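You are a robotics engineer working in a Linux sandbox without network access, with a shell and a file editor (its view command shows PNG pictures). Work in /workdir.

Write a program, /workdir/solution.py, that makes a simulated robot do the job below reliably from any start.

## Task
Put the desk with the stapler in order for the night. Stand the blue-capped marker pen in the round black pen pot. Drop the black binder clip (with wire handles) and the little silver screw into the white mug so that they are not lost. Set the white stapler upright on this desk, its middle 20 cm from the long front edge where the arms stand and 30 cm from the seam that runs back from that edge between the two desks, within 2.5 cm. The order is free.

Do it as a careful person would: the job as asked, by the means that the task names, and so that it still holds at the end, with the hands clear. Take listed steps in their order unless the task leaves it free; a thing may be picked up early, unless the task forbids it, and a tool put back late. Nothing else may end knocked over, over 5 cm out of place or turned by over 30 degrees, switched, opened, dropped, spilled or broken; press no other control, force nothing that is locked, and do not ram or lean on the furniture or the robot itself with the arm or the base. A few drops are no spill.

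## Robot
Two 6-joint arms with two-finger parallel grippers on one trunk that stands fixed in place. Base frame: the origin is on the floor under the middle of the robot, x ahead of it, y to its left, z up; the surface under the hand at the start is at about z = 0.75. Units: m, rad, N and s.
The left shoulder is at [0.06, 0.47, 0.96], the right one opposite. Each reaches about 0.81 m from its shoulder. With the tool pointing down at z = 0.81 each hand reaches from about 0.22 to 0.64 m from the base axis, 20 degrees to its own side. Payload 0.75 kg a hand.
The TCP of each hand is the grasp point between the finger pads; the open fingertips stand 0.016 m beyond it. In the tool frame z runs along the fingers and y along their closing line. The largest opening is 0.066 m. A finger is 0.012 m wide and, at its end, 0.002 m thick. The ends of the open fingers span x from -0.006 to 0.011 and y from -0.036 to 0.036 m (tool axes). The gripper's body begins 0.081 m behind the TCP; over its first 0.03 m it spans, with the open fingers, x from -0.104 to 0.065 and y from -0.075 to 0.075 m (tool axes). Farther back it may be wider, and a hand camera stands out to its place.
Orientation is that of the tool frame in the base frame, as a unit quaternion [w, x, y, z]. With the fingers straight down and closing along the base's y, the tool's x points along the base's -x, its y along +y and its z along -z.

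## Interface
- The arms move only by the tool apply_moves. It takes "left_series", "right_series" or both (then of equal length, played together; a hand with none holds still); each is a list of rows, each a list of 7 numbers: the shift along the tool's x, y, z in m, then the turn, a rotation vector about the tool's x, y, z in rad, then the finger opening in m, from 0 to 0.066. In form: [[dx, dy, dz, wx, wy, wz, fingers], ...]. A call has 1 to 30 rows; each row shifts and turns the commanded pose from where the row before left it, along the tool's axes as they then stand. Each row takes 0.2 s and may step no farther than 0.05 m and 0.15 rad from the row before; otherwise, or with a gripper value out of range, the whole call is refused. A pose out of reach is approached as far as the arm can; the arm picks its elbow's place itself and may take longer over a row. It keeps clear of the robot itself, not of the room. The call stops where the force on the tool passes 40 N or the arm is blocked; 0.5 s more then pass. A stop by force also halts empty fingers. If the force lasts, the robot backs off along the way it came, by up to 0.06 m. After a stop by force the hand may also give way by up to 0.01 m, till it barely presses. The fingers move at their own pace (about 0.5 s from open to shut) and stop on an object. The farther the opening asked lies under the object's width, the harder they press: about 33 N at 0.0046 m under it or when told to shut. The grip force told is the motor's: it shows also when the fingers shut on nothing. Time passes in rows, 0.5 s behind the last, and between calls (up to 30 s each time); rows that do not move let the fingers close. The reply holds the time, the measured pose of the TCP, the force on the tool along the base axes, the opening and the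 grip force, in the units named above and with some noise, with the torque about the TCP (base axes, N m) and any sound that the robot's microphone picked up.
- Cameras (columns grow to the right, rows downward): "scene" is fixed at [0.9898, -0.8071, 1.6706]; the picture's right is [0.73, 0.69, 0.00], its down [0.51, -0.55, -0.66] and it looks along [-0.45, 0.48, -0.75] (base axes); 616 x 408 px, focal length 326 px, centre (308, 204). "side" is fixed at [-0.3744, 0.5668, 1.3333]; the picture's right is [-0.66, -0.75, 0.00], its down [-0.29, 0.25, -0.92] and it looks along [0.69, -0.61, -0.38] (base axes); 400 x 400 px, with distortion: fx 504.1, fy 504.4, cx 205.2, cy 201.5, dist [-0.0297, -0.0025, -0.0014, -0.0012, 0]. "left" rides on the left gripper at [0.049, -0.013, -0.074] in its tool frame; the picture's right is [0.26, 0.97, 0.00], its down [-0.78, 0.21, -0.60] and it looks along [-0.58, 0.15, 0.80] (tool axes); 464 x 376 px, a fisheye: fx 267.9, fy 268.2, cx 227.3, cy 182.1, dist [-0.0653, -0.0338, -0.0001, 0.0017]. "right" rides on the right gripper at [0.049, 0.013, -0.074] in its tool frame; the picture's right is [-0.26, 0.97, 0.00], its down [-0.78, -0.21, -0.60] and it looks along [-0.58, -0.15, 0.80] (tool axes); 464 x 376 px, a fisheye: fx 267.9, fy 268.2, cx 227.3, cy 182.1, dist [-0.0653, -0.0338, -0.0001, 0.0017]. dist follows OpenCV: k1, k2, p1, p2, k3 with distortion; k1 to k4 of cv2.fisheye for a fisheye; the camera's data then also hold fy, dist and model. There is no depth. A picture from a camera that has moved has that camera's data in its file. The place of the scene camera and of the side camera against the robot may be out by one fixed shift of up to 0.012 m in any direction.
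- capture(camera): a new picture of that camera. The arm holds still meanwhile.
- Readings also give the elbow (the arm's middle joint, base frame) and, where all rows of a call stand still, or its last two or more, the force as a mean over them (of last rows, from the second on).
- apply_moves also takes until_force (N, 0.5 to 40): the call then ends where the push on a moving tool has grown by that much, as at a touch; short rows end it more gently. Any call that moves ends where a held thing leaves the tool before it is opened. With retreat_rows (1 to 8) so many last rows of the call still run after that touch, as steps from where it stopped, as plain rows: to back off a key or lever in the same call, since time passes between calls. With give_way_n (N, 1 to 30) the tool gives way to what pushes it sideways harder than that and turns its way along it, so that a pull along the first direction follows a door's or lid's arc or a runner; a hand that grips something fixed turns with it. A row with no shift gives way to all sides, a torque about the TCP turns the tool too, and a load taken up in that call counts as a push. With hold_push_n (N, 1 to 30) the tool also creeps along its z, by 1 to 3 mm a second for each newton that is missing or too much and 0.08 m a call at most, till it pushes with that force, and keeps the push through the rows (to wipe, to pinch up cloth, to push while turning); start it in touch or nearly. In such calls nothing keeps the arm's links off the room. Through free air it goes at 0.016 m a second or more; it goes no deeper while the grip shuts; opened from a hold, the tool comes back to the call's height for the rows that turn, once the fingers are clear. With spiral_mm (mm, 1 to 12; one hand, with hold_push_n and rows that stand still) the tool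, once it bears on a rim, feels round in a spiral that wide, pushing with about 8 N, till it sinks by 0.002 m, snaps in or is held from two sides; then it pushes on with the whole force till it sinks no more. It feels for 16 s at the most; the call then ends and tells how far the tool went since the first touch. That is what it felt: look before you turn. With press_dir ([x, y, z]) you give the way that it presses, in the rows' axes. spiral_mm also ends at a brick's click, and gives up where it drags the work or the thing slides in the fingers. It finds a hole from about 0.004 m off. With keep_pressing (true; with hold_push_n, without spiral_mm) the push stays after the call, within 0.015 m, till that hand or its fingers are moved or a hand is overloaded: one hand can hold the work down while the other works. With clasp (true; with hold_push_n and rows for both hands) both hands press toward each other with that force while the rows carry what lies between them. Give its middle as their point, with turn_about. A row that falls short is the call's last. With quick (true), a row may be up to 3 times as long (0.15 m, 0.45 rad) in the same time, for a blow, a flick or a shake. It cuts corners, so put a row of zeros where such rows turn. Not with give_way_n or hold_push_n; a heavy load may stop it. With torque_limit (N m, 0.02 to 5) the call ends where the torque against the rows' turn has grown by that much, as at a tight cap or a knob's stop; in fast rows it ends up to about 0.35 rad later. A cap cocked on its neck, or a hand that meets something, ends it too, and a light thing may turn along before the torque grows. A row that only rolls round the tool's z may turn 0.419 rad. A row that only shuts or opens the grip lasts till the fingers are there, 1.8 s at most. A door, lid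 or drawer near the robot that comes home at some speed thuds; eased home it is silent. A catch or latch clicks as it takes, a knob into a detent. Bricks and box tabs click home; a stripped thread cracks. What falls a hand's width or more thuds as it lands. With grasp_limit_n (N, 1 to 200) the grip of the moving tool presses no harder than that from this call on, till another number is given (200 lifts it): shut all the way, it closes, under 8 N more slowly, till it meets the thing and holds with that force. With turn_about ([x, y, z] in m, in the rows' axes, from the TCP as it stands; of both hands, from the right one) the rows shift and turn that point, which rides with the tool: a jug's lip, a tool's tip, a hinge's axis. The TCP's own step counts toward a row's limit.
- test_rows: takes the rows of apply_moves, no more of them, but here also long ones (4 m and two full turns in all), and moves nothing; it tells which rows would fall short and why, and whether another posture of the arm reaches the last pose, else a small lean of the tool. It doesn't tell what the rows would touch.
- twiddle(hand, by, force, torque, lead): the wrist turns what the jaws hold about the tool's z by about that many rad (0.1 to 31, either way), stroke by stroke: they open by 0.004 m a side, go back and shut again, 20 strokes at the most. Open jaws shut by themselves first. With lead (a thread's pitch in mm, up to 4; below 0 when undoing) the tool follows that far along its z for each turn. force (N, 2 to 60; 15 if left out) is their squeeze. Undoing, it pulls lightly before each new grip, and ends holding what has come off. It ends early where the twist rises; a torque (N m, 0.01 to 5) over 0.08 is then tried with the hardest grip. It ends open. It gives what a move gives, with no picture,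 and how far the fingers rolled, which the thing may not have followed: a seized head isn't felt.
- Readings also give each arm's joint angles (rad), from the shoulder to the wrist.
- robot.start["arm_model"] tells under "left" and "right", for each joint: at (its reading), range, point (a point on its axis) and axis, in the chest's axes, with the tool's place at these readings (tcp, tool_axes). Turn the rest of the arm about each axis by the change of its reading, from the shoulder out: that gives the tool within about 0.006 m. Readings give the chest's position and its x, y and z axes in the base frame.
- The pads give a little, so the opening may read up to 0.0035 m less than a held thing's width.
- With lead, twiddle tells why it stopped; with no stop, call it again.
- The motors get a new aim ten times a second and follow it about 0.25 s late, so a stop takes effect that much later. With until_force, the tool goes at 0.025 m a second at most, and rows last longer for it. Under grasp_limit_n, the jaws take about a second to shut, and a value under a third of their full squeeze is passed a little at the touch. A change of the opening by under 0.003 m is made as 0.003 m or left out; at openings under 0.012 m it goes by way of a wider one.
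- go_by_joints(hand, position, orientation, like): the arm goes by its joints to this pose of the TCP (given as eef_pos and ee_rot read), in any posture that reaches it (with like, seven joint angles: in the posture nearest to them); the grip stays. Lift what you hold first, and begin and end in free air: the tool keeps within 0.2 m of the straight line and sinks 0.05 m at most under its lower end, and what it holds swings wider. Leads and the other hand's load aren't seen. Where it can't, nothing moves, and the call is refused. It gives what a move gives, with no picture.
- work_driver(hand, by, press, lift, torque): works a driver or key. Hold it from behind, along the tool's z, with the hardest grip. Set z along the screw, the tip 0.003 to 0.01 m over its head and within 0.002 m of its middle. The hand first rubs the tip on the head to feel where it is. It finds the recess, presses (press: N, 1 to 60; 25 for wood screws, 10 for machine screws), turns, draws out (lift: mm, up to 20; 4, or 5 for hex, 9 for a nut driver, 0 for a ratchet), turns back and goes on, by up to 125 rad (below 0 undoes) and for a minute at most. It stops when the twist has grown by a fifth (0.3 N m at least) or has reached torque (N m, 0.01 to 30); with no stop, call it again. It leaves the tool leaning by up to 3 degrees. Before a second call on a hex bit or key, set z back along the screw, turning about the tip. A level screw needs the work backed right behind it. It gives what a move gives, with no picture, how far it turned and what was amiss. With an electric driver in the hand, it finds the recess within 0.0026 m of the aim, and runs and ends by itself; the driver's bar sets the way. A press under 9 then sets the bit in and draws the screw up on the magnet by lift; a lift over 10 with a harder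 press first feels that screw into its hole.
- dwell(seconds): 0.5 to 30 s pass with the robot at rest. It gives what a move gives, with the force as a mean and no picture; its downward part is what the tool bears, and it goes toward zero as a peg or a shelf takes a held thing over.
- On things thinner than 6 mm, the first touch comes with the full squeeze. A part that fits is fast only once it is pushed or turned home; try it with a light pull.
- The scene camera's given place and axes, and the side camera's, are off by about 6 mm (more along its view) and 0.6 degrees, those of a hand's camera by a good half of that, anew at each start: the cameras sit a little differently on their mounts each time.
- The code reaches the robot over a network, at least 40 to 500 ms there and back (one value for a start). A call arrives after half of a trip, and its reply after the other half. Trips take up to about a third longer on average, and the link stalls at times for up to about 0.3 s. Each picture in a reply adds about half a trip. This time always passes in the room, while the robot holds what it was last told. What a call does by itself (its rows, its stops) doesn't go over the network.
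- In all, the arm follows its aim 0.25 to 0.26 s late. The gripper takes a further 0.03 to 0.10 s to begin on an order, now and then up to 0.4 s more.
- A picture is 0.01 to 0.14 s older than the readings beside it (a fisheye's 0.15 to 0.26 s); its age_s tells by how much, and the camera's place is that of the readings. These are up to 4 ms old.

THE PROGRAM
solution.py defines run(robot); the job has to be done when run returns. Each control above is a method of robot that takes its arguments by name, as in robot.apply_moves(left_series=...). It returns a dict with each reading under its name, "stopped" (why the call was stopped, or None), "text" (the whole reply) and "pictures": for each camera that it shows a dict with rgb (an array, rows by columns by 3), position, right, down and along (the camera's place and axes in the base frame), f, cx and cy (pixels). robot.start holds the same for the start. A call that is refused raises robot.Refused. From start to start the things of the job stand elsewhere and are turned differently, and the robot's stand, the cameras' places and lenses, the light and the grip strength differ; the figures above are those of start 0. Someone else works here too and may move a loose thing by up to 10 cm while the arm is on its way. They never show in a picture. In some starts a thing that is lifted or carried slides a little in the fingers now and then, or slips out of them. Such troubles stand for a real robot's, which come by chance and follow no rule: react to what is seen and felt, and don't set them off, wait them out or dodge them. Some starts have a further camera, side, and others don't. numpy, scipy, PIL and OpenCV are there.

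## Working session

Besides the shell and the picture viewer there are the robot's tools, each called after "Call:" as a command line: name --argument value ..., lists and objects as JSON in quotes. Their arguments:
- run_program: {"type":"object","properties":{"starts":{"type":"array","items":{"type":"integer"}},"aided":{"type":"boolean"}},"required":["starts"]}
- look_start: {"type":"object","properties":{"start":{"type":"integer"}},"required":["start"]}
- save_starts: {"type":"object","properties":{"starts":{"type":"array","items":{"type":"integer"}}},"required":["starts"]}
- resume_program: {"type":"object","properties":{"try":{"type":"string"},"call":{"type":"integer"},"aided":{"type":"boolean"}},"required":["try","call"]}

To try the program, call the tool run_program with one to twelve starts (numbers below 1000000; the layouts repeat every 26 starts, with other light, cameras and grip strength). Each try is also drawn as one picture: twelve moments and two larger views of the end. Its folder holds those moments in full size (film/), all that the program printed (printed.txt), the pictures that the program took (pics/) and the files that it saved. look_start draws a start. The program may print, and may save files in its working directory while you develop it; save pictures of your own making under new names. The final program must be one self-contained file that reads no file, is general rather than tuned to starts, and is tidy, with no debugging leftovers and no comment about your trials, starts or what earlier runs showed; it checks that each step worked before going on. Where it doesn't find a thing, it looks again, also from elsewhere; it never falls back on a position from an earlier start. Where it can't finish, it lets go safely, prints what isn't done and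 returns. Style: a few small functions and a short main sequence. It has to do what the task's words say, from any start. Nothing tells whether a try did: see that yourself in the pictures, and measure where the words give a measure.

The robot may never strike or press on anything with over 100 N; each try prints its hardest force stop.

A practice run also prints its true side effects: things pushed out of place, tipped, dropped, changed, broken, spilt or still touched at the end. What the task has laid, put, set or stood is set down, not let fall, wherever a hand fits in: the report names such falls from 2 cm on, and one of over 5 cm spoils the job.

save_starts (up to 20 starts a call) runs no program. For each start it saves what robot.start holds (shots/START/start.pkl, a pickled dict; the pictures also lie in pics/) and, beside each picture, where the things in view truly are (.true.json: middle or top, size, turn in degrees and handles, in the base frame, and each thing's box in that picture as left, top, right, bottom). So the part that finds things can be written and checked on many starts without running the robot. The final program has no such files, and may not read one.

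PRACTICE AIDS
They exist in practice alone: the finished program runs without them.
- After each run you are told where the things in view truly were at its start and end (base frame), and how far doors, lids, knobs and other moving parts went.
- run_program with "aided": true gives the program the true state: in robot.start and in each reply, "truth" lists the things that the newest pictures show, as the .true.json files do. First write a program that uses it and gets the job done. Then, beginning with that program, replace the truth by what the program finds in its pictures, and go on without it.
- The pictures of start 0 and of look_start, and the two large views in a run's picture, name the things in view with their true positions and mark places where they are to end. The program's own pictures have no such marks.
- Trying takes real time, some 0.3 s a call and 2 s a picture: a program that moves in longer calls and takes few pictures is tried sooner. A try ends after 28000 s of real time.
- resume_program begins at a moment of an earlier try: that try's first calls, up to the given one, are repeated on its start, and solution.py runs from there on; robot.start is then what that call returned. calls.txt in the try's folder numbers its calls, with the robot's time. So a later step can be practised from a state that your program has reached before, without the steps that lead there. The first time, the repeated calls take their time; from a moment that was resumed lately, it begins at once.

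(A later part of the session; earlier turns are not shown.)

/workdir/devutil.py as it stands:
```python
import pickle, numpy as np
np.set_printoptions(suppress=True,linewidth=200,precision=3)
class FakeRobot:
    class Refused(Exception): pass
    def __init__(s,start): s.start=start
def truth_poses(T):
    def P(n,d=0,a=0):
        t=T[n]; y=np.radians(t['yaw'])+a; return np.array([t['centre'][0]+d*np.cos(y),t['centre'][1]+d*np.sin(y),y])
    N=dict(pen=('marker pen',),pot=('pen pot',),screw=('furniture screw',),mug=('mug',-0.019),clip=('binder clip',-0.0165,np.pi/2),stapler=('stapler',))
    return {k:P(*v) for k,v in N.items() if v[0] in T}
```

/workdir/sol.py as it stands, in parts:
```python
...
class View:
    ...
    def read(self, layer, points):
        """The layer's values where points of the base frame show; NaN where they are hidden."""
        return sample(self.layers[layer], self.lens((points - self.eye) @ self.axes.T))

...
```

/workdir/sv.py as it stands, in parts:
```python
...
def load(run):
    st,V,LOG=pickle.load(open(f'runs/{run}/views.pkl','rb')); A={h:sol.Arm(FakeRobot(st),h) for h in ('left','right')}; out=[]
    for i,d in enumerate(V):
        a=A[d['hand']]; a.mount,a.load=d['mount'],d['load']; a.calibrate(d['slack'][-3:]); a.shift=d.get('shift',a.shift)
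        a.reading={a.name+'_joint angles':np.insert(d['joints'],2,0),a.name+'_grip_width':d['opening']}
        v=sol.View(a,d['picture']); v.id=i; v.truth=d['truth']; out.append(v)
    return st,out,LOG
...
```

Call:
run_program --starts '[0,2,4,5,6,7]' --aided true

```text
start 0: the program ran to its end; ended at 949 s after 650 calls; force stops 2, the hardest at 48 N; side effects: none; picture: runs/013_start0/film.png
truly, at the start (base frame, m): marker pen middle [0.349, -0.049, 0.759], turned -33.0 degrees; pen pot middle [0.38, -0.264, 0.799], turned -50.0 degrees; furniture screw middle [0.312, 0.106, 0.756], turned -69.0 degrees; mug middle [0.344, 0.243, 0.797], turned 99.0 degrees; binder clip middle [0.451, -0.094, 0.758], turned 171.0 degrees; stapler middle [0.586, 0.076, 0.763], turned -80.0 degrees; front right desk top [0.39, -0.2, 0.75], turned -90.0 degrees; stapler arm middle [0.586, 0.074, 0.792], turned to 0.0 degrees (shut 0.0, open 7.0); staple magazine middle [0.586, 0.077, 0.771], turned to -0.0 degrees (shut 0.0, open 6.0); ball head thumb screw middle [0.646, 0.14, 0.768], turned to 0.0 degrees (shut 0.0, open 180.0); camera ball head middle [0.643, 0.111, 0.767], turned -90.0 degrees; ball head camera plate middle [0.667, 0.092, 0.767], turned to -0.0 degrees (shut 0.0, open 120.0); phone stand cradle middle [0.658, 0.012, 0.787], turned to 0.0 degrees (shut 0.0, open 50.0); phone stand middle [0.654, 0.009, 0.76], turned -81.0 degrees
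truly, at the end (base frame, m): marker pen middle [0.385, -0.27, 0.822], turned 31.0 degrees; pen pot middle [0.38, -0.264, 0.799], turned -50.0 degrees; furniture screw middle [0.358, 0.229, 0.761], turned -70.0 degrees; mug middle [0.344, 0.243, 0.797], turned 99.0 degrees; binder clip middle [0.299, 0.271, 0.752], turned 60.0 degrees; stapler middle [0.586, 0.076, 0.763], turned -80.0 degrees; front right desk top [0.39, -0.2, 0.75], turned -90.0 degrees; phone clamp middle [0.642, -0.346, 0.763], turned -91.0 degrees; clamp jaw middle [0.68, -0.347, 0.761], slid to -0.0 (shut 0.0, open 0.032)
truly, parts that move: stapler arm turns from 0 (shut) to 7 (open) degrees: 0 at the start, 0 to 0 on the way, 0 at the end; staple magazine turns from 0 (shut) to 6 (open) degrees: -0 at the start, -0 to -0 on the way, -0 at the end; ball head thumb screw turns from 0 (shut) to 180 (open) degrees: 0 at the start, 0 to 0 on the way, 0 at the end; ball head camera plate turns from 0 (shut) to 120 (open) degrees: -0 at the start, -0 to -0 on the way, -0 at the end; phone stand cradle turns from 0 (shut) to 50 (open) degrees: 0 at the start, 0 to 0 on the way, 0 at the end; clamp jaw slides from 0 (shut) to 32 (open) mm: -0 at the start, -0 to -0 on the way, -0 at the end
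the pen is not where it was
the right arm was stopped: stopped in row 4 (right hand): the held thing left the tool; the commanded pose is now the measured one
the mug is never where it was seen
the left arm was stopped: stopped (left hand): the held thing left the tool; the commanded pose is now the measured one
the left arm was stopped: stopped in row 2 (left hand): the force on the tool passed its limit at 40 N (the readings are from after the stop); the commanded pose is now the measured one
the left arm was stopped: stopped in row 2 (left hand): the force on the tool passed its limit at 48 N (the readings are from after the stop); the commanded pose is now the measured one
Traceback (most recent call last):
  File "/workdir/dev.py", line 59, in run
    try: sol.run(spy)
         ~~~~~~~^^^^^
  File "/workdir/sol.py", line 901, in run
    undone = [name for name in GRIPS if not put_away(desk, name)]
                                            ~~~~~~~~^^^^^^^^^^^^
  File "/workdir/dev.py", line 27, in g
    try: r=f(*a,**k)
           ~^^^^^^^^
  File "/workdir/sol.py", line 877, in put_away
    desk.search(needed)
    ~~~~~~~~~~~^^^^^^^^
  File "/workdir/sol.py", line 592, in search
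    views = [view for arm in self.arms for view in self.survey(arm, aside)]
                                                   ~~~~~~~~~~~^^^^^^^^^^^^
  File "/workdir/sol.py", line 513, in survey
    views.append(arm.look())
                 ~~~~~~~~^^
  File "/workdir/dev.py", line 27, in g
    try: r=f(*a,**k)
           ~^^^^^^^^
  File "/workdir/sol.py", line 460, in look
    return View(self, self.robot.capture(camera=self.name)["pictures"][self.name])
                      ~~~~~~~~~~~~~~~~~~^^^^^^^^^^^^^^^^^^
  File "/workdir/dev.py", line 12, in call
    if s.n>=BUDGET: raise RuntimeError('call budget')
                    ^^^^^^^^^^^^^^^^^^^^^^^^^^^^^^^^^
RuntimeError: call budget

start 2: the program ran to its end; ended at 444 s after 363 calls; force stops 0; side effects: none; picture: runs/013_start2/film.png
truly, at the start (base frame, m): marker pen middle [0.288, -0.008, 0.759], turned 173.0 degrees; pen pot middle [0.471, -0.045, 0.799], turned -115.0 degrees; furniture screw middle [0.34, 0.217, 0.756], turned 18.0 degrees; mug middle [0.475, 0.374, 0.797], turned 43.0 degrees; binder clip middle [0.604, 0.079, 0.758], turned -160.0 degrees; stapler middle [0.667, 0.193, 0.763], turned -81.0 degrees; front right desk top [0.49, -0.15, 0.75], turned -90.0 degrees
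truly, at the end (base frame, m): marker pen middle [0.472, -0.048, 0.821], turned -34.0 degrees; pen pot middle [0.472, -0.047, 0.799], turned -115.0 degrees; mug middle [0.475, 0.374, 0.797], turned 43.0 degrees; binder clip middle [0.467, 0.357, 0.765], turned -174.0 degrees; stapler middle [0.406, 0.15, 0.763], turned -136.0 degrees; front right desk top [0.49, -0.15, 0.75], turned -90.0 degrees
truly, parts that move: stapler arm turns from 0 (shut) to 7 (open) degrees: 0 at the start, -0.2 to 0.3 on the way, 0 at the end; staple magazine turns from 0 (shut) to 6 (open) degrees: -0 at the start, -0 to 1 on the way, -0 at the end; ball head thumb screw turns from 0 (shut) to 180 (open) degrees: 0 at the start, 0 to 0 on the way, 0 at the end; ball head camera plate turns from 0 (shut) to 120 (open) degrees: -0 at the start, -0 to -0 on the way, -0 at the end; phone stand cradle turns from 0 (shut) to 50 (open) degrees: 0 at the start, 0 to 0 on the way, 0 at the end; clamp jaw slides from 0 (shut) to 32 (open) mm: -0 at the start, -0 to -0 on the way, -0 at the end
the right arm was stopped: stopped in row 4 (right hand): the held thing left the tool; the commanded pose is now the measured one

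start 4: the program ran to its end; ended at 1039 s after 650 calls; force stops 3, the hardest at 48 N; side effects: none; picture: runs/013_start4/film.png
truly, at the start (base frame, m): marker pen middle [0.271, 0.101, 0.759], turned -8.0 degrees; pen pot middle [0.595, -0.024, 0.799], turned -159.0 degrees; furniture screw middle [0.251, 0.397, 0.756], turned -142.0 degrees; mug middle [0.498, 0.441, 0.797], turned -31.0 degrees; binder clip middle [0.458, 0.016, 0.758], turned 149.0 degrees; stapler middle [0.623, 0.17, 0.763], turned -81.0 degrees; front right desk top [0.44, -0.1, 0.75], turned -90.0 degrees; stapler arm middle [0.623, 0.169, 0.792], turned to 0.0 degrees (shut 0.0, open 7.0)
truly, at the end (base frame, m): marker pen middle [0.596, -0.029, 0.822], turned -2.0 degrees; pen pot middle [0.595, -0.024, 0.799], turned -159.0 degrees; furniture screw middle [0.47, 0.435, 0.763], turned 179.0 degrees; mug middle [0.498, 0.441, 0.797], turned -31.0 degrees; binder clip middle [0.482, 0.444, 0.765], turned -160.0 degrees; stapler middle [0.623, 0.17, 0.763], turned -81.0 degrees; front right desk top [0.44, -0.1, 0.75], turned -90.0 degrees; phone clamp middle [0.692, -0.246, 0.763], turned -91.0 degrees; clamp jaw middle [0.73, -0.247, 0.761], slid to -0.0 (shut 0.0, open 0.032)
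truly, parts that move: stapler arm turns from 0 (shut) to 7 (open) degrees: 0 at the start, 0 to 0 on the way, 0 at the end; staple magazine turns from 0 (shut) to 6 (open) degrees: -0 at the start, -0 to -0 on the way, -0 at the end; ball head thumb screw turns from 0 (shut) to 180 (open) degrees: 0 at the start, 0 to 0 on the way, 0 at the end; phone stand cradle turns from 0 (shut) to 50 (open) degrees: 0 at the start, 0 to 0 on the way, 0 at the end; ball head camera plate turns from 0 (shut) to 120 (open) degrees: -0 at the start, -0 to -0 on the way, -0 at the end; clamp jaw slides from 0 (shut) to 32 (open) mm: -0 at the start, -0 to -0 on the way, -0 at the end
the left arm was stopped: stopped in row 2 (left hand): the force on the tool passed its limit at 48 N (the readings are from after the stop); the commanded pose is now the measured one
the left arm was stopped: stopped in row 2 (left hand): the force on the tool passed its limit at 40 N (the readings are from after the stop); the commanded pose is now the measured one
the left arm was stopped: stopped in row 2 (left hand): the force on the tool passed its limit at 40 N (the readings are from after the stop); the commanded pose is now the measured one
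no way to take the clip
no way to take the clip
no way to take the clip
no way to take the clip
no way to take the clip
no way to take the clip
Traceback (most recent call last):
  File "/workdir/dev.py", line 59, in run
    try: sol.run(spy)
         ~~~~~~~^^^^^
  File "/workdir/sol.py", line 901, in run
    undone = [name for name in GRIPS if not put_away(desk, name)]
                                            ~~~~~~~~^^^^^^^^^^^^
  File "/workdir/dev.py", line 27, in g
    try: r=f(*a,**k)
           ~^^^^^^^^
  File "/workdir/sol.py", line 877, in put_away
    desk.search(needed)
    ~~~~~~~~~~~^^^^^^^^
  File "/workdir/sol.py", line 592, in search
    views = [view for arm in self.arms for view in self.survey(arm, aside)]
                                                   ~~~~~~~~~~~^^^^^^^^^^^^
  File "/workdir/sol.py", line 513, in survey
    views.append(arm.look())
                 ~~~~~~~~^^
  File "/workdir/dev.py", line 27, in g
    try: r=f(*a,**k)
           ~^^^^^^^^
  File "/workdir/sol.py", line 460, in look
    return View(self, self.robot.capture(camera=self.name)["pictures"][self.name])
                      ~~~~~~~~~~~~~~~~~~^^^^^^^^^^^^^^^^^^
  File "/workdir/dev.py", line 12, in call
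    if s.n>=BUDGET: raise RuntimeError('call budget')
                    ^^^^^^^^^^^^^^^^^^^^^^^^^^^^^^^^^
RuntimeError: call budget

start 5: the program ran to its end; ended at 345 s after 291 calls; force stops 0; side effects: none; picture: runs/013_start5/film.png
truly, at the start (base frame, m): marker pen middle [0.243, -0.104, 0.759], turned -44.0 degrees; pen pot middle [0.563, -0.176, 0.799], turned 20.0 degrees; furniture screw middle [0.377, 0.168, 0.756], turned -53.0 degrees; mug middle [0.567, 0.409, 0.797], turned 80.0 degrees; binder clip middle [0.405, 0.043, 0.758], turned -37.0 degrees; stapler middle [0.62, 0.098, 0.763], turned -81.0 degrees; front right desk top [0.44, -0.15, 0.75], turned -90.0 degrees; stapler arm middle [0.62, 0.097, 0.792], turned to 0.0 degrees (shut 0.0, open 7.0)
truly, at the end (base frame, m): marker pen middle [0.562, -0.175, 0.822], turned -26.0 degrees; pen pot middle [0.563, -0.176, 0.799], turned 20.0 degrees; furniture screw middle [0.557, 0.381, 0.761], turned -94.0 degrees; mug middle [0.567, 0.41, 0.797], turned 80.0 degrees; binder clip middle [0.569, 0.389, 0.759], turned 21.0 degrees; stapler middle [0.357, 0.153, 0.763], turned -149.0 degrees; front right desk top [0.44, -0.15, 0.75], turned -90.0 degrees
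truly, parts that move: stapler arm turns from 0 (shut) to 7 (open) degrees: 0 at the start, 0 to 0 on the way, 0 at the end; staple magazine turns from 0 (shut) to 6 (open) degrees: -0 at the start, -0 to -0 on the way, -0 at the end; ball head thumb screw turns from 0 (shut) to 180 (open) degrees: 0 at the start, 0 to 0 on the way, 0 at the end; ball head camera plate turns from 0 (shut) to 120 (open) degrees: -0 at the start, -0 to -0 on the way, -0 at the end; phone stand cradle turns from 0 (shut) to 50 (open) degrees: 0 at the start, 0 to 0 on the way, 0 at the end; clamp jaw slides from 0 (shut) to 32 (open) mm: -0 at the start, -0 to -0 on the way, -0 at the end

start 6: the program ran to its end; ended at 735 s after 418 calls; force stops 1, the hardest at 40 N; side effects: none; picture: runs/013_start6/film.png
truly, at the start (base frame, m): marker pen middle [0.276, -0.1, 0.759], turned -10.0 degrees; pen pot middle [0.446, -0.231, 0.799], turned -78.0 degrees; furniture screw middle [0.196, 0.377, 0.756], turned -132.0 degrees; mug middle [0.442, 0.328, 0.797], turned 119.0 degrees; binder clip middle [0.395, 0.094, 0.758], turned 155.0 degrees; stapler middle [0.572, 0.135, 0.763], turned -81.0 degrees; front right desk top [0.39, -0.15, 0.75], turned -90.0 degrees; stapler arm middle [0.572, 0.134, 0.792], turned to 0.0 degrees (shut 0.0, open 7.0); phone stand cradle middle [0.658, 0.062, 0.787], turned to 0.0 degrees (shut 0.0, open 50.0); phone stand middle [0.654, 0.059, 0.76], turned -81.0 degrees; camera ball head middle [0.644, 0.161, 0.767], turned -90.0 degrees
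truly, at the end (base frame, m): marker pen middle [0.447, -0.233, 0.822], turned -30.0 degrees; pen pot middle [0.446, -0.231, 0.799], turned -78.0 degrees; furniture screw middle [0.164, 0.369, 0.754], turned -22.0 degrees; mug middle [0.519, 0.338, 0.797], turned 119.0 degrees; binder clip middle [0.528, 0.32, 0.765], turned 179.0 degrees; stapler middle [0.294, 0.152, 0.763], turned -163.0 degrees; front right desk top [0.39, -0.15, 0.75], turned -90.0 degrees
truly, parts that move: stapler arm turns from 0 (shut) to 7 (open) degrees: 0 at the start, 0 to 0 on the way, 0 at the end; phone stand cradle turns from 0 (shut) to 50 (open) degrees: 0 at the start, 0 to 0 on the way, 0 at the end; ball head thumb screw turns from 0 (shut) to 180 (open) degrees: 0 at the start, 0 to 0 on the way, 0 at the end; ball head camera plate turns from 0 (shut) to 120 (open) degrees: -0 at the start, -0 to -0 on the way, 0 at the end; clamp jaw slides from 0 (shut) to 32 (open) mm: -0 at the start, -0 to -0 on the way, -0 at the end; staple magazine turns from 0 (shut) to 6 (open) degrees: -0 at the start, -0 to -0 on the way, -0 at the end
the left arm was stopped: stopped in row 2 (left hand): the force on the tool passed its limit at 40 N (the readings are from after the stop); the commanded pose is now the measured one
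the screw is not in the fingers (opening 0.000 m)
the screw was not found
Not done: the screw was not seen in its place.

start 7: the program ran to its end; ended at 1085 s after 650 calls; force stops 7, the hardest at 50 N; side effects: none; picture: runs/013_start7/film.png
truly, at the start (base frame, m): marker pen middle [0.34, -0.039, 0.759], turned -101.0 degrees; pen pot middle [0.607, -0.022, 0.799], turned 107.0 degrees; furniture screw middle [0.237, 0.395, 0.756], turned 32.0 degrees; mug middle [0.378, 0.379, 0.797], turned 11.0 degrees; binder clip middle [0.463, 0.176, 0.758], turned -157.0 degrees; stapler middle [0.617, 0.193, 0.763], turned -81.0 degrees; front right desk top [0.44, -0.1, 0.75], turned -90.0 degrees; stapler arm middle [0.617, 0.192, 0.792], turned to 0.0 degrees (shut 0.0, open 7.0); staple magazine middle [0.616, 0.195, 0.771], turned to -0.0 degrees (shut 0.0, open 6.0)
truly, at the end (base frame, m): marker pen middle [0.611, -0.017, 0.822], turned 3.0 degrees; pen pot middle [0.607, -0.022, 0.799], turned 107.0 degrees; mug middle [0.378, 0.379, 0.797], turned 11.0 degrees; binder clip middle [0.363, 0.37, 0.765], turned -136.0 degrees; stapler middle [0.617, 0.193, 0.763], turned -81.0 degrees; front right desk top [0.44, -0.1, 0.75], turned -90.0 degrees; stapler arm middle [0.617, 0.192, 0.792], turned to 0.0 degrees (shut 0.0, open 7.0); staple magazine middle [0.616, 0.195, 0.771], turned to -0.0 degrees (shut 0.0, open 6.0); camera ball head middle [0.694, 0.211, 0.767], turned -90.0 degrees; ball head thumb screw middle [0.696, 0.239, 0.768], turned to 0.0 degrees (shut 0.0, open 180.0); ball head camera plate middle [0.717, 0.192, 0.767], turned to -0.0 degrees (shut 0.0, open 120.0); phone stand cradle middle [0.708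, 0.112, 0.787], turned to 0.0 degrees (shut 0.0, open 50.0); phone stand middle [0.704, 0.109, 0.76], turned -81.0 degrees
truly, parts that move: stapler arm turns from 0 (shut) to 7 (open) degrees: 0 at the start, 0 to 0 on the way, 0 at the end; staple magazine turns from 0 (shut) to 6 (open) degrees: -0 at the start, -0 to -0 on the way, -0 at the end; ball head thumb screw turns from 0 (shut) to 180 (open) degrees: 0 at the start, 0 to 0 on the way, 0 at the end; phone stand cradle turns from 0 (shut) to 50 (open) degrees: 0 at the start, 0 to 0 on the way, 0 at the end; ball head camera plate turns from 0 (shut) to 120 (open) degrees: -0 at the start, -0 to -0 on the way, -0 at the end; clamp jaw slides from 0 (shut) to 32 (open) mm: -0 at the start, -0 to -0 on the way, -0 at the end
 force on the tool passed its limit at 42 N (the readings are from after the stop); the commanded pose is now the measured one
the left arm was stopped: stopped in row 2 (left hand): the force on the tool passed its limit at 50 N (the readings are from after the stop); the commanded pose is now the measured one
the left arm was stopped: stopped in row 2 (left hand): the force on the tool passed its limit at 42 N (the readings are from after the stop); the commanded pose is now the measured one
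the left arm was stopped: stopped in row 2 (left hand): the force on the tool passed its limit at 40 N (the readings are from after the stop); the commanded pose is now the measured one
the left arm was stopped: stopped in row 2 (left hand): the force on the tool passed its limit at 40 N (the readings are from after the stop); the commanded pose is now the measured one
the left arm was stopped: stopped in row 2 (left hand): the force on the tool passed its limit at 50 N (the readings are from after the stop); the commanded pose is now the measured one
the fingers came down on something
Traceback (most recent call last):
  File "/workdir/dev.py", line 59, in run
    try: sol.run(spy)
         ~~~~~~~^^^^^
  File "/workdir/sol.py", line 901, in run
    undone = [name for name in GRIPS if not put_away(desk, name)]
                                            ~~~~~~~~^^^^^^^^^^^^
  File "/workdir/dev.py", line 27, in g
    try: r=f(*a,**k)
           ~^^^^^^^^
  File "/workdir/sol.py", line 882, in put_away
    hold, origin, spot = pick(desk, name)
                         ~~~~^^^^^^^^^^^^
  File "/workdir/dev.py", line 27, in g
    try: r=f(*a,**k)
           ~^^^^^^^^
  File "/workdir/sol.py", line 758, in pick
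    hold, grasp, spot = approach(desk, name)
                        ~~~~~~~~^^^^^^^^^^^^
  File "/workdir/sol.py", line 739, in approach
    aim_at(desk, hold.arm, name)
    ~~~~~~^^^^^^^^^^^^^^^^^^^^^^
  File "/workdir/sol.py", line 724, in aim_at
    desk.locate(name, [arm.look()], 0.006)
                       ~~~~~~~~^^
  File "/workdir/dev.py", line 27, in g
    try: r=f(*a,**k)
           ~^^^^^^^^
  File "/workdir/sol.py", line 460, in look
    return View(self, self.robot.capture(camera=self.name)["pictures"][self.name])
                      ~~~~~~~~~~~~~~~~~~^^^^^^^^^^^^^^^^^^
  File "/workdir/dev.py", line 12, in call
    if s.n>=BUDGET: raise RuntimeError('call budget')
                    ^^^^^^^^^^^^^^^^^^^^^^^^^^^^^^^^^
RuntimeError: call budget
```

```bash
cd /workdir && cat > t30.py <<'E'
import pickle,sys,numpy as np
for r in sys.argv[1:]:
    C=pickle.load(open(f'runs/{r}/calls.pkl','rb')); T=open(f'runs/{r}/trace.txt').read()
    for i,c in enumerate(C):
        if c[3]['stopped'] and 'force' in c[3]['stopped']:
            t=T[:T.index('    #%d '%c[0])]; plan=t[t.rindex('PLAN'):].split('\n')[0][5:70]; last=[l for l in t.split('\n') if l.startswith('  ') and not l.startswith('    ')][-1][:28]
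            h='left'; b=C[i-1][3]
            print(r[-6:],c[0],plan,'|',last,'| e%.2f'%c[3][h+'_joint angles'][3],np.round(b[h+'_eef_pos'],3),'Fb',np.round(b[h+'_force']),'Fa',np.round(c[3][h+'_force']),'d',(np.array(c[2][h+'_series'])[:,:3].sum(0)*1e3).round())
E
python t30.py 013_start0 013_start4 013_start6 013_start7 | cut -c1-230
```

```text
start0 561 clip left cost 2.02 point (-2,0,7) tilt -8 roll 0 (285,277,768) N |   glide off (1,-0,0) | e2.43 [0.289 0.28  0.768] Fb [-16.  12.  33.] Fa [ 1. -0.  6.] d [ 0. -0.  4.]
start0 622 clip left cost 2.05 point (-2,0,7) tilt -8 roll 0 (286,276,768) N |   glide off (1,-1,0) | e2.42 [0.291 0.28  0.768] Fb [-4.  2. 28.] Fa [-2. -1.  7.] d [ 1. -2.  4.]
start4 145 screw left cost 0.35 point (0,0,6) tilt 16 roll 0 (255,390,766) N |   glide off (-0,-0,-0) | e2.45 [0.256 0.39  0.765] Fb [ 6.  1. 36.] Fa [-3.  1.  6.] d [-1. -0.  4.]
start4 207 screw left cost 0.60 point (0,0,6) tilt -16 roll -0 (246,396,769) |   glide off (-1,1,-1) | e2.53 [0.252 0.399 0.768] Fb [-10.   6.  30.] Fa [-2.  1.  7.] d [ 0. -0.  4.]
start4 269 screw left cost 0.39 point (0,0,6) tilt 16 roll 0 (254,391,766) N |   glide off (2,-0,-1) | e2.46 [0.255 0.39  0.765] Fb [-4.  4. 33.] Fa [-4.  2.  5.] d [-1. -0.  4.]
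start6 143 screw left cost 2.33 point (0,0,6) tilt 32 roll 0 (208,381,765) N |   glide off (-1,-0,0) | e2.41 [0.207 0.376 0.766] Fb [ 8.  4. 29.] Fa [ 3. -0.  3.] d [-6. -1.  1.]
start7 150 screw left cost 1.13 point (0,0,6) tilt -8 roll 0 (237,384,768) N |   glide off (2,-1,1) | e2.66 [0.238 0.389 0.765] Fb [-2.  1. 21.] Fa [-1. -0.  9.] d [ 0. -1.  4.]
start7 211 screw left cost 1.23 point (0,0,6) tilt 16 roll 0 (244,380,766) N |   glide off (2,-1,0) | e2.52 [0.239 0.38  0.763] Fb [ 3. -4. 28.] Fa [-2.  1.  8.] d [-0.  1.  4.]
start7 273 screw left cost 1.01 point (0,0,6) tilt -16 roll -0 (236,385,769) |   glide off (2,-0,0) | e2.58 [0.242 0.395 0.765] Fb [ 6. -0. 24.] Fa [-0.  1.  7.] d [-0.  0.  4.]
start7 334 screw left cost 1.25 point (0,0,6) tilt 16 roll 0 (244,379,766) N |   glide off (1,-1,0) | e2.52 [0.239 0.38  0.763] Fb [ 3. -2. 23.] Fa [-3.  1.  6.] d [-1. -0.  4.]
start7 396 screw left cost 1.07 point (0,0,6) tilt -16 roll -0 (237,384,769) |   glide off (3,-0,-0) | e2.57 [0.244 0.395 0.765] Fb [ 1.  4. 21.] Fa [-0.  1.  8.] d [ 1. -1.  4.]
start7 457 screw left cost 1.26 point (0,0,6) tilt 16 roll 0 (244,379,766) N |   glide off (1,-1,0) | e2.51 [0.238 0.382 0.762] Fb [-16.   9.  33.] Fa [-2. -0.  5.] d [-2. -2.  4.]
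start7 519 screw left cost 1.06 point (0,0,6) tilt -16 roll -0 (237,385,769) |   glide off (0,-1,-1) | e2.58 [0.244 0.395 0.764] Fb [ 9.  4. 29.] Fa [-2.  2.  8.] d [ 1. -2.  4.]
```

```bash
cd /workdir && wc -l sol.py dev.py && sed -n 1,330p sol.py
```

```text
  907 sol.py
   64 dev.py
  971 total
"""Tidy the desk: pen into the pot, clip and screw into the mug, stapler onto its spot."""
import itertools
from collections import namedtuple
from contextlib import suppress

import cv2
import numpy as np
from scipy.ndimage import gaussian_filter1d, maximum_filter, minimum_filter
from scipy.spatial.transform import Rotation

DESK, DESK_DEPTH = 0.75, 0.614
FROM_FRONT, FROM_SEAM = 0.20, 0.30
UP = np.array([0.0, 0.0, 1.0])
DOWN = np.diag([-1.0, 1.0, -1.0])
OPEN = 0.066
PAD = np.array([0.005, 0.0, 0.008])
PARK = np.array([0.0, -0.5, 1.8, 0.0, 1.75, 0.0])


class Retry(Exception):
    """A step did not work out."""


class Lost(Retry):
    """A thing was not found anywhere."""


# ---------------------------------------------------------------- geometry

def turn(axes, *angles):
    angles = np.stack(np.broadcast_arrays(*angles), -1)
    return Rotation.from_euler(axes, angles.reshape(-1, len(axes))).as_matrix().reshape(angles.shape[:-1] + (3, 3))


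def inverse(rot):
    return np.swapaxes(rot, -1, -2)


def wrap(angle):
    return (angle + np.pi) % (2 * np.pi) - np.pi


def grid(*ranges):
    return np.stack(np.meshgrid(*ranges, indexing="ij"), -1).reshape(-1, len(ranges))


def placed(points, poses):
    """A thing's own points in the base frame, for poses (x, y, yaw) on the desk."""
    cos, sin = np.cos(poses[..., 2:]), np.sin(poses[..., 2:])
    x, y, z = np.moveaxis(points, -1, 0)
    return np.stack(np.broadcast_arrays(poses[..., :1] + cos * x - sin * y, poses[..., 1:2] + sin * x + cos * y, z + DESK), -1)


def climb(score, start, step, rounds=8):
    """Pattern search for the top of a vectorised score."""
    moves = np.unique(grid(*[(0, -1, 1)] * len(start)) * step, axis=0)
    for k in range(rounds):
        tries = start + moves * 0.7 ** k
        values = score(tries)
        start = tries[values.argmax()]
    return start, values.max()


# ---------------------------------------------------------------- pictures

TIP_OUTLINE = np.array([[0.0157, 0.0155, -0.015], [0.010, 0, 0.016], [0, 0, 0.016], [-0.0123, 0.003, -0.020]])
FINGER = np.array([[x, y, z] for x, z, thick in ((0.010, 0.016, 0.002), (0, 0.016, 0.002), (0.028, -0.048, 0.027),
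                   (0.031, -0.07, 0.03), (-0.024, -0.058, 0.025), (-0.024, -0.08, 0.04)) for y in (0, thick)])


def sample(image, pixels):
    flat = np.asarray(pixels, np.float32).reshape(-1, 2)
    values = cv2.remap(image, np.resize(flat, (len(flat) // 1024 + 1, 1024, 2)), None, cv2.INTER_LINEAR, borderValue=np.nan)
    return values.ravel()[:len(flat)].reshape(pixels.shape[:-1])


class View:
    """A hand camera's picture, with the camera's corrected place and the fingers masked out."""

    def __init__(self, arm, picture):
        self.arm, self.picture, self.joints, self.opening, self.load = arm, picture, arm.read_joints(), arm.width(), arm.load
        rgb = cv2.GaussianBlur(picture["rgb"].astype(np.float32), (0, 0), 0.8) + 8
        self.grey, self.blue = np.log(rgb.mean(2)), np.log(rgb[..., 2] / rgb[..., 0])
        self.place()

    def lens(self, rays):
        x, y, z = np.moveaxis(rays.astype(np.float32), -1, 0)
        radius = np.sqrt(x * x + y * y) + 1e-9
        angle = np.minimum(np.arctan2(radius, z), 1.3)
        scale = angle * np.polyval(np.float32([*self.picture["dist"][::-1], 1]), angle * angle) / radius
        f, fy, cx, cy = (float(self.picture[key]) for key in ("f", "fy", "cx", "cy"))
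        return np.stack([x * scale * f + cx, y * scale * fy + cy], -1)

    def tool_pixels(self, points):
        return self.lens((points - self.arm.mount) @ self.arm.camera_axes.T)

    def read(self, layer, points):
        """The layer's values where points of the base frame show; NaN where they are hidden."""
        return sample(self.layers[layer], self.lens((points - self.eye) @ self.axes.T))

    def place(self):
        arm = self.arm
        position, rot, _ = arm.forward(self.joints + arm.slack)
        self.eye, self.axes = position + rot @ arm.mount, arm.camera_axes @ rot.T
        rows, columns = np.indices(self.grey.shape)
        hidden = (np.hypot(columns - self.picture["cx"], rows - self.picture["cy"]) > 228).astype(np.uint8)
        bodies = [(FINGER + [0, self.opening / 2, 0]) * [1, side, 1] for side in (-1, 1)]
        if len(self.load):
            bodies.append((self.load[:, None, :3] + self.load[:, None, 3:] * 1.7 * np.r_[np.eye(3), -np.eye(3)]).reshape(-1, 3))
        for corners in bodies:
            edges = self.tool_pixels(np.linspace(corners[:, None], corners[None], 7).reshape(-1, 3))
            cv2.fillConvexPoly(hidden, cv2.convexHull(edges.astype(np.int32)), 1)
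        self.clear = cv2.dilate(hidden, np.ones((7, 7))) == 0
        busy = np.log(cv2.GaussianBlur(np.hypot(*np.gradient(self.grey)), (0, 0), 1.0) + 0.02)
        self.layers = {name: np.where(self.clear, layer, np.nan).astype(np.float32)
                       for name, layer in (("grey", self.grey), ("blue", self.blue), ("busy", busy))}

    def straight_edges(self, size=640, focal=230):
        """Normals, in the tool's axes, of the planes through the camera and each straight edge, as long as the edge."""
        rays = np.c_[grid(range(size), range(size))[:, ::-1] - size / 2, np.full(size * size, focal)]
        flat = np.nan_to_num(np.exp(sample(self.grey - np.median(self.grey[self.clear]), self.lens(rays))))
        lines = cv2.createLineSegmentDetector(quant=1.0).detect(np.clip(flat * 140, 0, 255).astype(np.uint8).reshape(size, size))[0]
        ends = np.insert(np.zeros((0, 2, 2)) if lines is None else lines.reshape(-1, 2, 2) - size / 2, 2, focal, -1)
        ends /= np.linalg.norm(ends, axis=-1, keepdims=True)
        seen = np.isfinite(sample(self.layers["grey"], self.lens(np.linspace(ends[:, 0], ends[:, 1], 7)))).mean(0) > 0.7
        normals = np.cross(ends[:, 0], ends[:, 1])
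        return normals[seen & (np.linalg.norm(normals, axis=1) > 0.08)] @ self.arm.camera_axes


def fit_mount(views):
    """Where the camera sits on the hand, from the outline of the fingertips."""
    view, grey = views[0], np.max([v.grey for v in views], 0)
    points = np.linspace(TIP_OUTLINE[:-1], TIP_OUTLINE[1:], 12)[1:-1].reshape(-1, 3) + [0, view.opening / 2, 0]
    along = np.tile(np.diff(TIP_OUTLINE, axis=0), (10, 1))
    points, along = np.r_[points, points * [1, -1, 1]], np.r_[along, along * [-1, 1, -1]]
    tangent = view.tool_pixels(points + along * 0.01) - view.tool_pixels(points)
    inward = tangent[:, ::-1] * [1, -1] / np.linalg.norm(tangent, axis=1, keepdims=True)

    def contrast(shifts):
        at = view.tool_pixels(points - shifts[:, None])
        return sum(np.tanh(sample(grey, at - w * inward) - sample(grey, at + w * inward)).mean(1) for w in (1.5, 4))
    shifts = grid(*[np.linspace(-0.009, 0.009, 13)] * 3)
    return view.arm.mount + climb(contrast, shifts[contrast(shifts).argmax()], 0.001)[0]


def fit_slack(views):
    """The offsets of the three wrist joints that make the room's straight edges run along the base axes."""
    edges = [view.straight_edges() for view in views]

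    def squareness(slacks, width):
        total = -10 * (slacks ** 2).sum(1)
        for view, normals in zip(views, edges):
            length = np.linalg.norm(normals, axis=1)
            askew = np.abs(view.arm.forward(view.joints + np.c_[0 * slacks, slacks])[1] @ normals.T).min(1) / length
            total += np.exp(-(askew / width) ** 2) @ length
        return total
    slacks = grid(*[np.linspace(-0.12, 0.12, 13)] * 3)
    return climb(lambda tries: squareness(tries, 0.015), slacks[squareness(slacks, 0.03).argmax()], 0.01, 10)[0]


def find_seam(views, axis, across, along):
    """Where a thin dark line crosses this axis of the desk."""
    offsets = np.arange(*across, 0.001)
    points = np.insert(grid(offsets, np.linspace(*along, 40))[:, [axis, 1 - axis]], 2, DESK, 1)
    aside, votes = np.eye(3)[axis] * 0.006, 0
    for view in views:
        depth = np.minimum(view.read("grey", points - aside), view.read("grey", points + aside)) - view.read("grey", points)
        votes += np.nan_to_num(np.tanh(depth / 0.15)).clip(0) / np.linalg.norm(points - view.eye, axis=1) ** 3
    votes = gaussian_filter1d(votes.reshape(len(offsets), -1).sum(1), 4)
    if votes.max() < 2.5 * np.median(votes):
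        raise Retry("the seams between the desks were not found")
    return offsets[votes.argmax()]


# ---------------------------------------------------------------- the things

def cue(layer, contrast, corners, high, low, count=3):
    """The layer is higher, by about contrast or more, at a margin high outside an outline than at a margin low.

    The corners (x, y, top, foot) give one half of the outline, from the rear to the front. It is seen at the height
    foot where its side faces the camera, elsewhere at the height top."""
    corners = np.array(corners, float)
    spots = np.linspace(corners[:-1], corners[1:], 2 * count + 1)[1::2].reshape(-1, 4)
    outward = np.tile(np.diff(corners, axis=0)[:, [1, 0]] * [-1, 1], (count, 1))
    outward /= np.linalg.norm(outward, axis=1, keepdims=True)
    return Cue(layer, contrast, np.r_[spots, spots * [1, -1, 1, 1]], np.r_[outward, outward * [1, -1]], (high, low))


def ring(layer, contrast, height, high, low):
    angles = np.arange(24) * np.pi / 12
    return Cue(layer, contrast, np.tile([0, 0, height, height], (24, 1)), np.c_[np.cos(angles), np.sin(angles)], (high, low))


Cue = namedtuple("Cue", "layer contrast spots outward margins")
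CAP = [(0.019, 0, 0.02, 0.02), (0.019, 0.009, 0.011, 0.008), (0.067, 0.009, 0.011, 0.007), (0.067, 0, 0.018, 0)]
BARREL = [(-0.06, 0, 0.02, 0.02), (-0.06, 0.0085, 0.01, 0.009), (0.019, 0.0085, 0.01, 0.009), (0.019, 0, 0.02, 0.02)]
JAWS = [(-0.01, 0, 0.016, 0), (-0.01, 0.016, 0.016, 0), (0.009, 0.016, 0.009, 0.005), (0.009, 0.006, 0.009, 0.005)]
WIRES = [(0.016, 0.006, 0.005, 0.005), (0.037, 0.006, 0.005, 0.005), (0.037, 0, 0.005, 0.005)]
LID = [(-0.06, 0, 0.029, 0.029), (-0.06, 0.014, 0.029, 0.029), (-0.03, 0.014, 0.041, 0.041), (0, 0.014, 0.05, 0.05),
       (0.052, 0.014, 0.059, 0.059), (0.052, 0, 0.059, 0.059)]
HANDLE = [(0.047, 0.006, 0.083, 0.083), (0.062, 0.006, 0.081, 0.081), (0.075, 0.006, 0.066, 0.066)]
CUES = {
    "pen": [cue("blue", 0.4, CAP, -0.003, 0.004), cue("blue", 0.4, CAP, -0.007, 0.008), cue("grey", 0.1, BARREL, -0.004, 0.003)],
    "clip": [cue("grey", 0.5, JAWS, 0.003, -0.003), cue("grey", 0.7, JAWS, 0.011, -0.006), cue("grey", 0.1, WIRES, 0.007, -0.001)],
    "screw": [ring("busy", 1.0, 0.006, 0.0055, 0.013), ring("busy", 1.0, 0.006, 0.004, 0.018)],
    "stapler": [cue("grey", 0.06, LID, -0.002, 0.002), cue("grey", 0.12, LID, -0.006, 0.006)],
    "mug": [ring("grey", 0.15, 0.095, 0.037, 0.032), ring("grey", 0.3, 0.095, 0.037, 0.02)],
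    "handle": [cue("grey", 0.15, HANDLE, -0.004, 0.005)],
    "pot": [ring("grey", 0.4, 0.096, 0.045, 0.038), ring("grey", 0.6, 0.004, 0.046, 0.032)],
}
THINGS = ("pot", "mug", "stapler", "pen", "clip", "screw")
ROUND = ("screw", "mug", "pot")
SURE = {"pen": 0.4, "clip": 0.3, "screw": 0.2, "stapler": 0.3, "mug": 0.4, "pot": 0.3}


def likeness(view, name, poses):
    """How well the picture agrees with the thing at each pose (x, y, yaw), and how far that counts."""
    sight = view.eye - placed(np.zeros((1, 3)), poses)[:, 0]
    eye = placed(sight[:, None], poses * [0, 0, -1])[..., :2]
    scores, shown = [], []
    for layer, contrast, spots, outward, margins in CUES[name]:
        heights = np.where(((eye - spots[:, :2]) * outward).sum(-1) > 0, spots[:, 3], spots[:, 2])
        high, low = (view.read(layer, placed(np.dstack(np.broadcast_arrays(*(spots[:, :2] + margin * outward).T, heights)), poses))
                     for margin in margins)
        votes = np.tanh((high - low) / contrast)
        count = np.isfinite(votes).sum(1).clip(1)
        mean = np.nansum(votes, 1) / count
        scatter = np.sqrt(np.nansum((votes - mean[:, None]) ** 2, 1) / count)
        scores.append(mean - (1.3 if name == "screw" else 0.6) * scatter)
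        shown.append(count / len(spots))
    nearness = np.minimum(0.35 / np.linalg.norm(sight, axis=1), 1) ** 3
    return np.mean(scores, 0), np.clip((np.min(shown, 0) - 0.25) / 0.5, 0, 1) * nearness


def find(views, name, spots, yaws):
    """Of a grid of spots and some yaws, the poses that the pictures agree with best, refined, each with its score."""
    poses = np.insert(spots, 2, 0, -1)
    total, weights = np.zeros((2, len(yaws)) + spots.shape[:2])
    slop = 3 if len(views) > 1 else 1
    for view in views:
        sight = np.insert(spots, 2, DESK + CUES[name][0].spots[:, 2].mean(), -1) - view.eye
        near = np.linalg.norm(sight, axis=-1).clip(0, 0.6) < sight @ view.axes[2] / 0.6
        near &= np.linalg.norm(sight, axis=-1) < 0.6
        for k, yaw in enumerate(yaws):
            score, weight = np.zeros((2,) + near.shape)
            score[near], weight[near] = likeness(view, name, poses[near] + [0, 0, yaw])
            total[k] += maximum_filter(score * weight, slop)
            weights[k] += maximum_filter(weight, slop)
    scores, found = total / (weights + 0.3), []
    for _ in range(12 if len(views) > 1 else 4):
        k, i, j = np.unravel_index(scores.argmax(), scores.shape)
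        scores[np.cos(yaws - yaws[k]) > 0.8, max(i - 3, 0):i + 4, max(j - 3, 0):j + 4] = -1
        found.append(refine(views, name, poses[i, j] + [0, 0, yaws[k]]))
    return found


def refine(views, name, start):
    """Fit the thing in each picture by itself, from this pose on; the mean pose and score."""
    fits = [(start, 0, 0.1)]
    for view in views:
        if likeness(view, name, start[None])[1][0] > 0.1:
            pose, score = climb(lambda poses: likeness(view, name, poses)[0], start, [0.003, 0.003, 0.1 * (name not in ROUND)])
            fits.append((pose, score, likeness(view, name, pose[None])[1][0]))
    poses, scores, weights = map(np.array, zip(*fits))
    return np.average(poses, 0, weights * scores.clip(0.01) ** 2), np.average(scores, 0, weights)


def find_handle(views, mug):
    poses = grid(mug[:1], mug[1:2], np.arange(-np.pi, np.pi, 0.05))
    votes = sum(np.prod(likeness(view, "handle", poses), 0) for view in views)
    return poses[gaussian_filter1d(votes, 2, mode="wrap").argmax(), 2]


# ---------------------------------------------------------------- the arms

BODY = np.array([[0, y, -0.097, 0.02] for y in (-0.057, -0.02, 0.02, 0.057)] +
                [[0.047, 0, -0.087, 0.027], [-0.085, 0, -0.112, 0.028], [-0.05, 0, -0.12, 0.03],
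                 [0, 0, -0.135, 0.042], [0, 0, -0.19, 0.042]])
FINGER_BALLS = np.concatenate([np.linspace([0.008, 0.001, 0.012, 0.003], [0.017, 0.013, -0.06, 0.013], 5),
                               np.linspace([0.002, 0.001, 0.012, 0.003], [-0.013, 0.013, -0.06, 0.012], 5)])
NO_LOAD = np.zeros((0, 4))
CRANK = np.arctan(0.2)
TALL_THINGS = (0.5, 0, 0, 0.5, 0.7, 0, DESK, DESK + 0.1)
TRAIL = np.array([[-3, -95, -15, -4, -4, -4], [3, -8, 3, 4, 5, 4]]) / 1000


def distance(points, blocks):
    """From each point to the nearest block (x, y, yaw, half length, half width, rounding, bottom, top)."""
    x, y, yaw, length, width, rounding, bottom, top = np.transpose(blocks)
    dx, dy, z = points[..., :1] - x, points[..., 1:2] - y, points[..., 2:]

    def join(a, b):
        return np.hypot(a.clip(0), b.clip(0)) + np.maximum(a, b).clip(None, 0)
    flat = join(abs(dx * np.cos(yaw) + dy * np.sin(yaw)) - length, abs(dy * np.cos(yaw) - dx * np.sin(yaw)) - width)
    return join(flat - rounding, np.maximum(z - top, bottom - z)).min(-1)


class Arm:
    """One arm. Its joint angles and poses are the true ones: the readings, corrected by what pictures and touches have shown."""

    def __init__(self, robot, name):
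        self.robot, self.name, self.reading = robot, name, robot.start
        model, picture = robot.start["arm_model"][name], robot.start["pictures"][name]
        shoulder, elbow, wrist = np.array(model["point"])[[1, 3, 5]]
        self.side = np.sign(shoulder[1])
        self.signs = np.where([1, 0, 0, 1, 0, 1], np.sign(model["axis"][0][2]), 1)
        self.shoulder = shoulder + robot.start["chest position"]
        self.links = np.linalg.norm(np.diff([shoulder, elbow, wrist, model["tcp"]], axis=0), axis=1)
        self.limits = np.delete(model["range"], 2, 0).T
        self.limits[0, 4] = 0.15
        self.slack, self.shift, self.fingers, self.load = np.zeros(6), np.zeros(3), OPEN, NO_LOAD
        self.aim = self.read_joints()
        position, rot = self.pose()
        self.mount, self.camera_axes = rot.T @ (picture["position"] - position), np.array([picture[key] for key in ("right", "down", "along")]) @ rot

    def read_joints(self):
        return np.delete(self.reading[self.name + "_joint angles"], 2)

    def joints(self):
        return self.read_joints() + self.slack

    def width(self):
        return self.reading[self.name + "_grip_width"]

    def pose(self):
        return self.forward(self.joints())[:2]

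    def calibrate(self, wrist_slack):
        """Take on the wrist's offsets; with the tool straight down over the middle of the desk they leave the TCP as read."""
        usual = self.solve(np.array([0.42, 0.3 * self.side, 0.85]), DOWN)[0]
```

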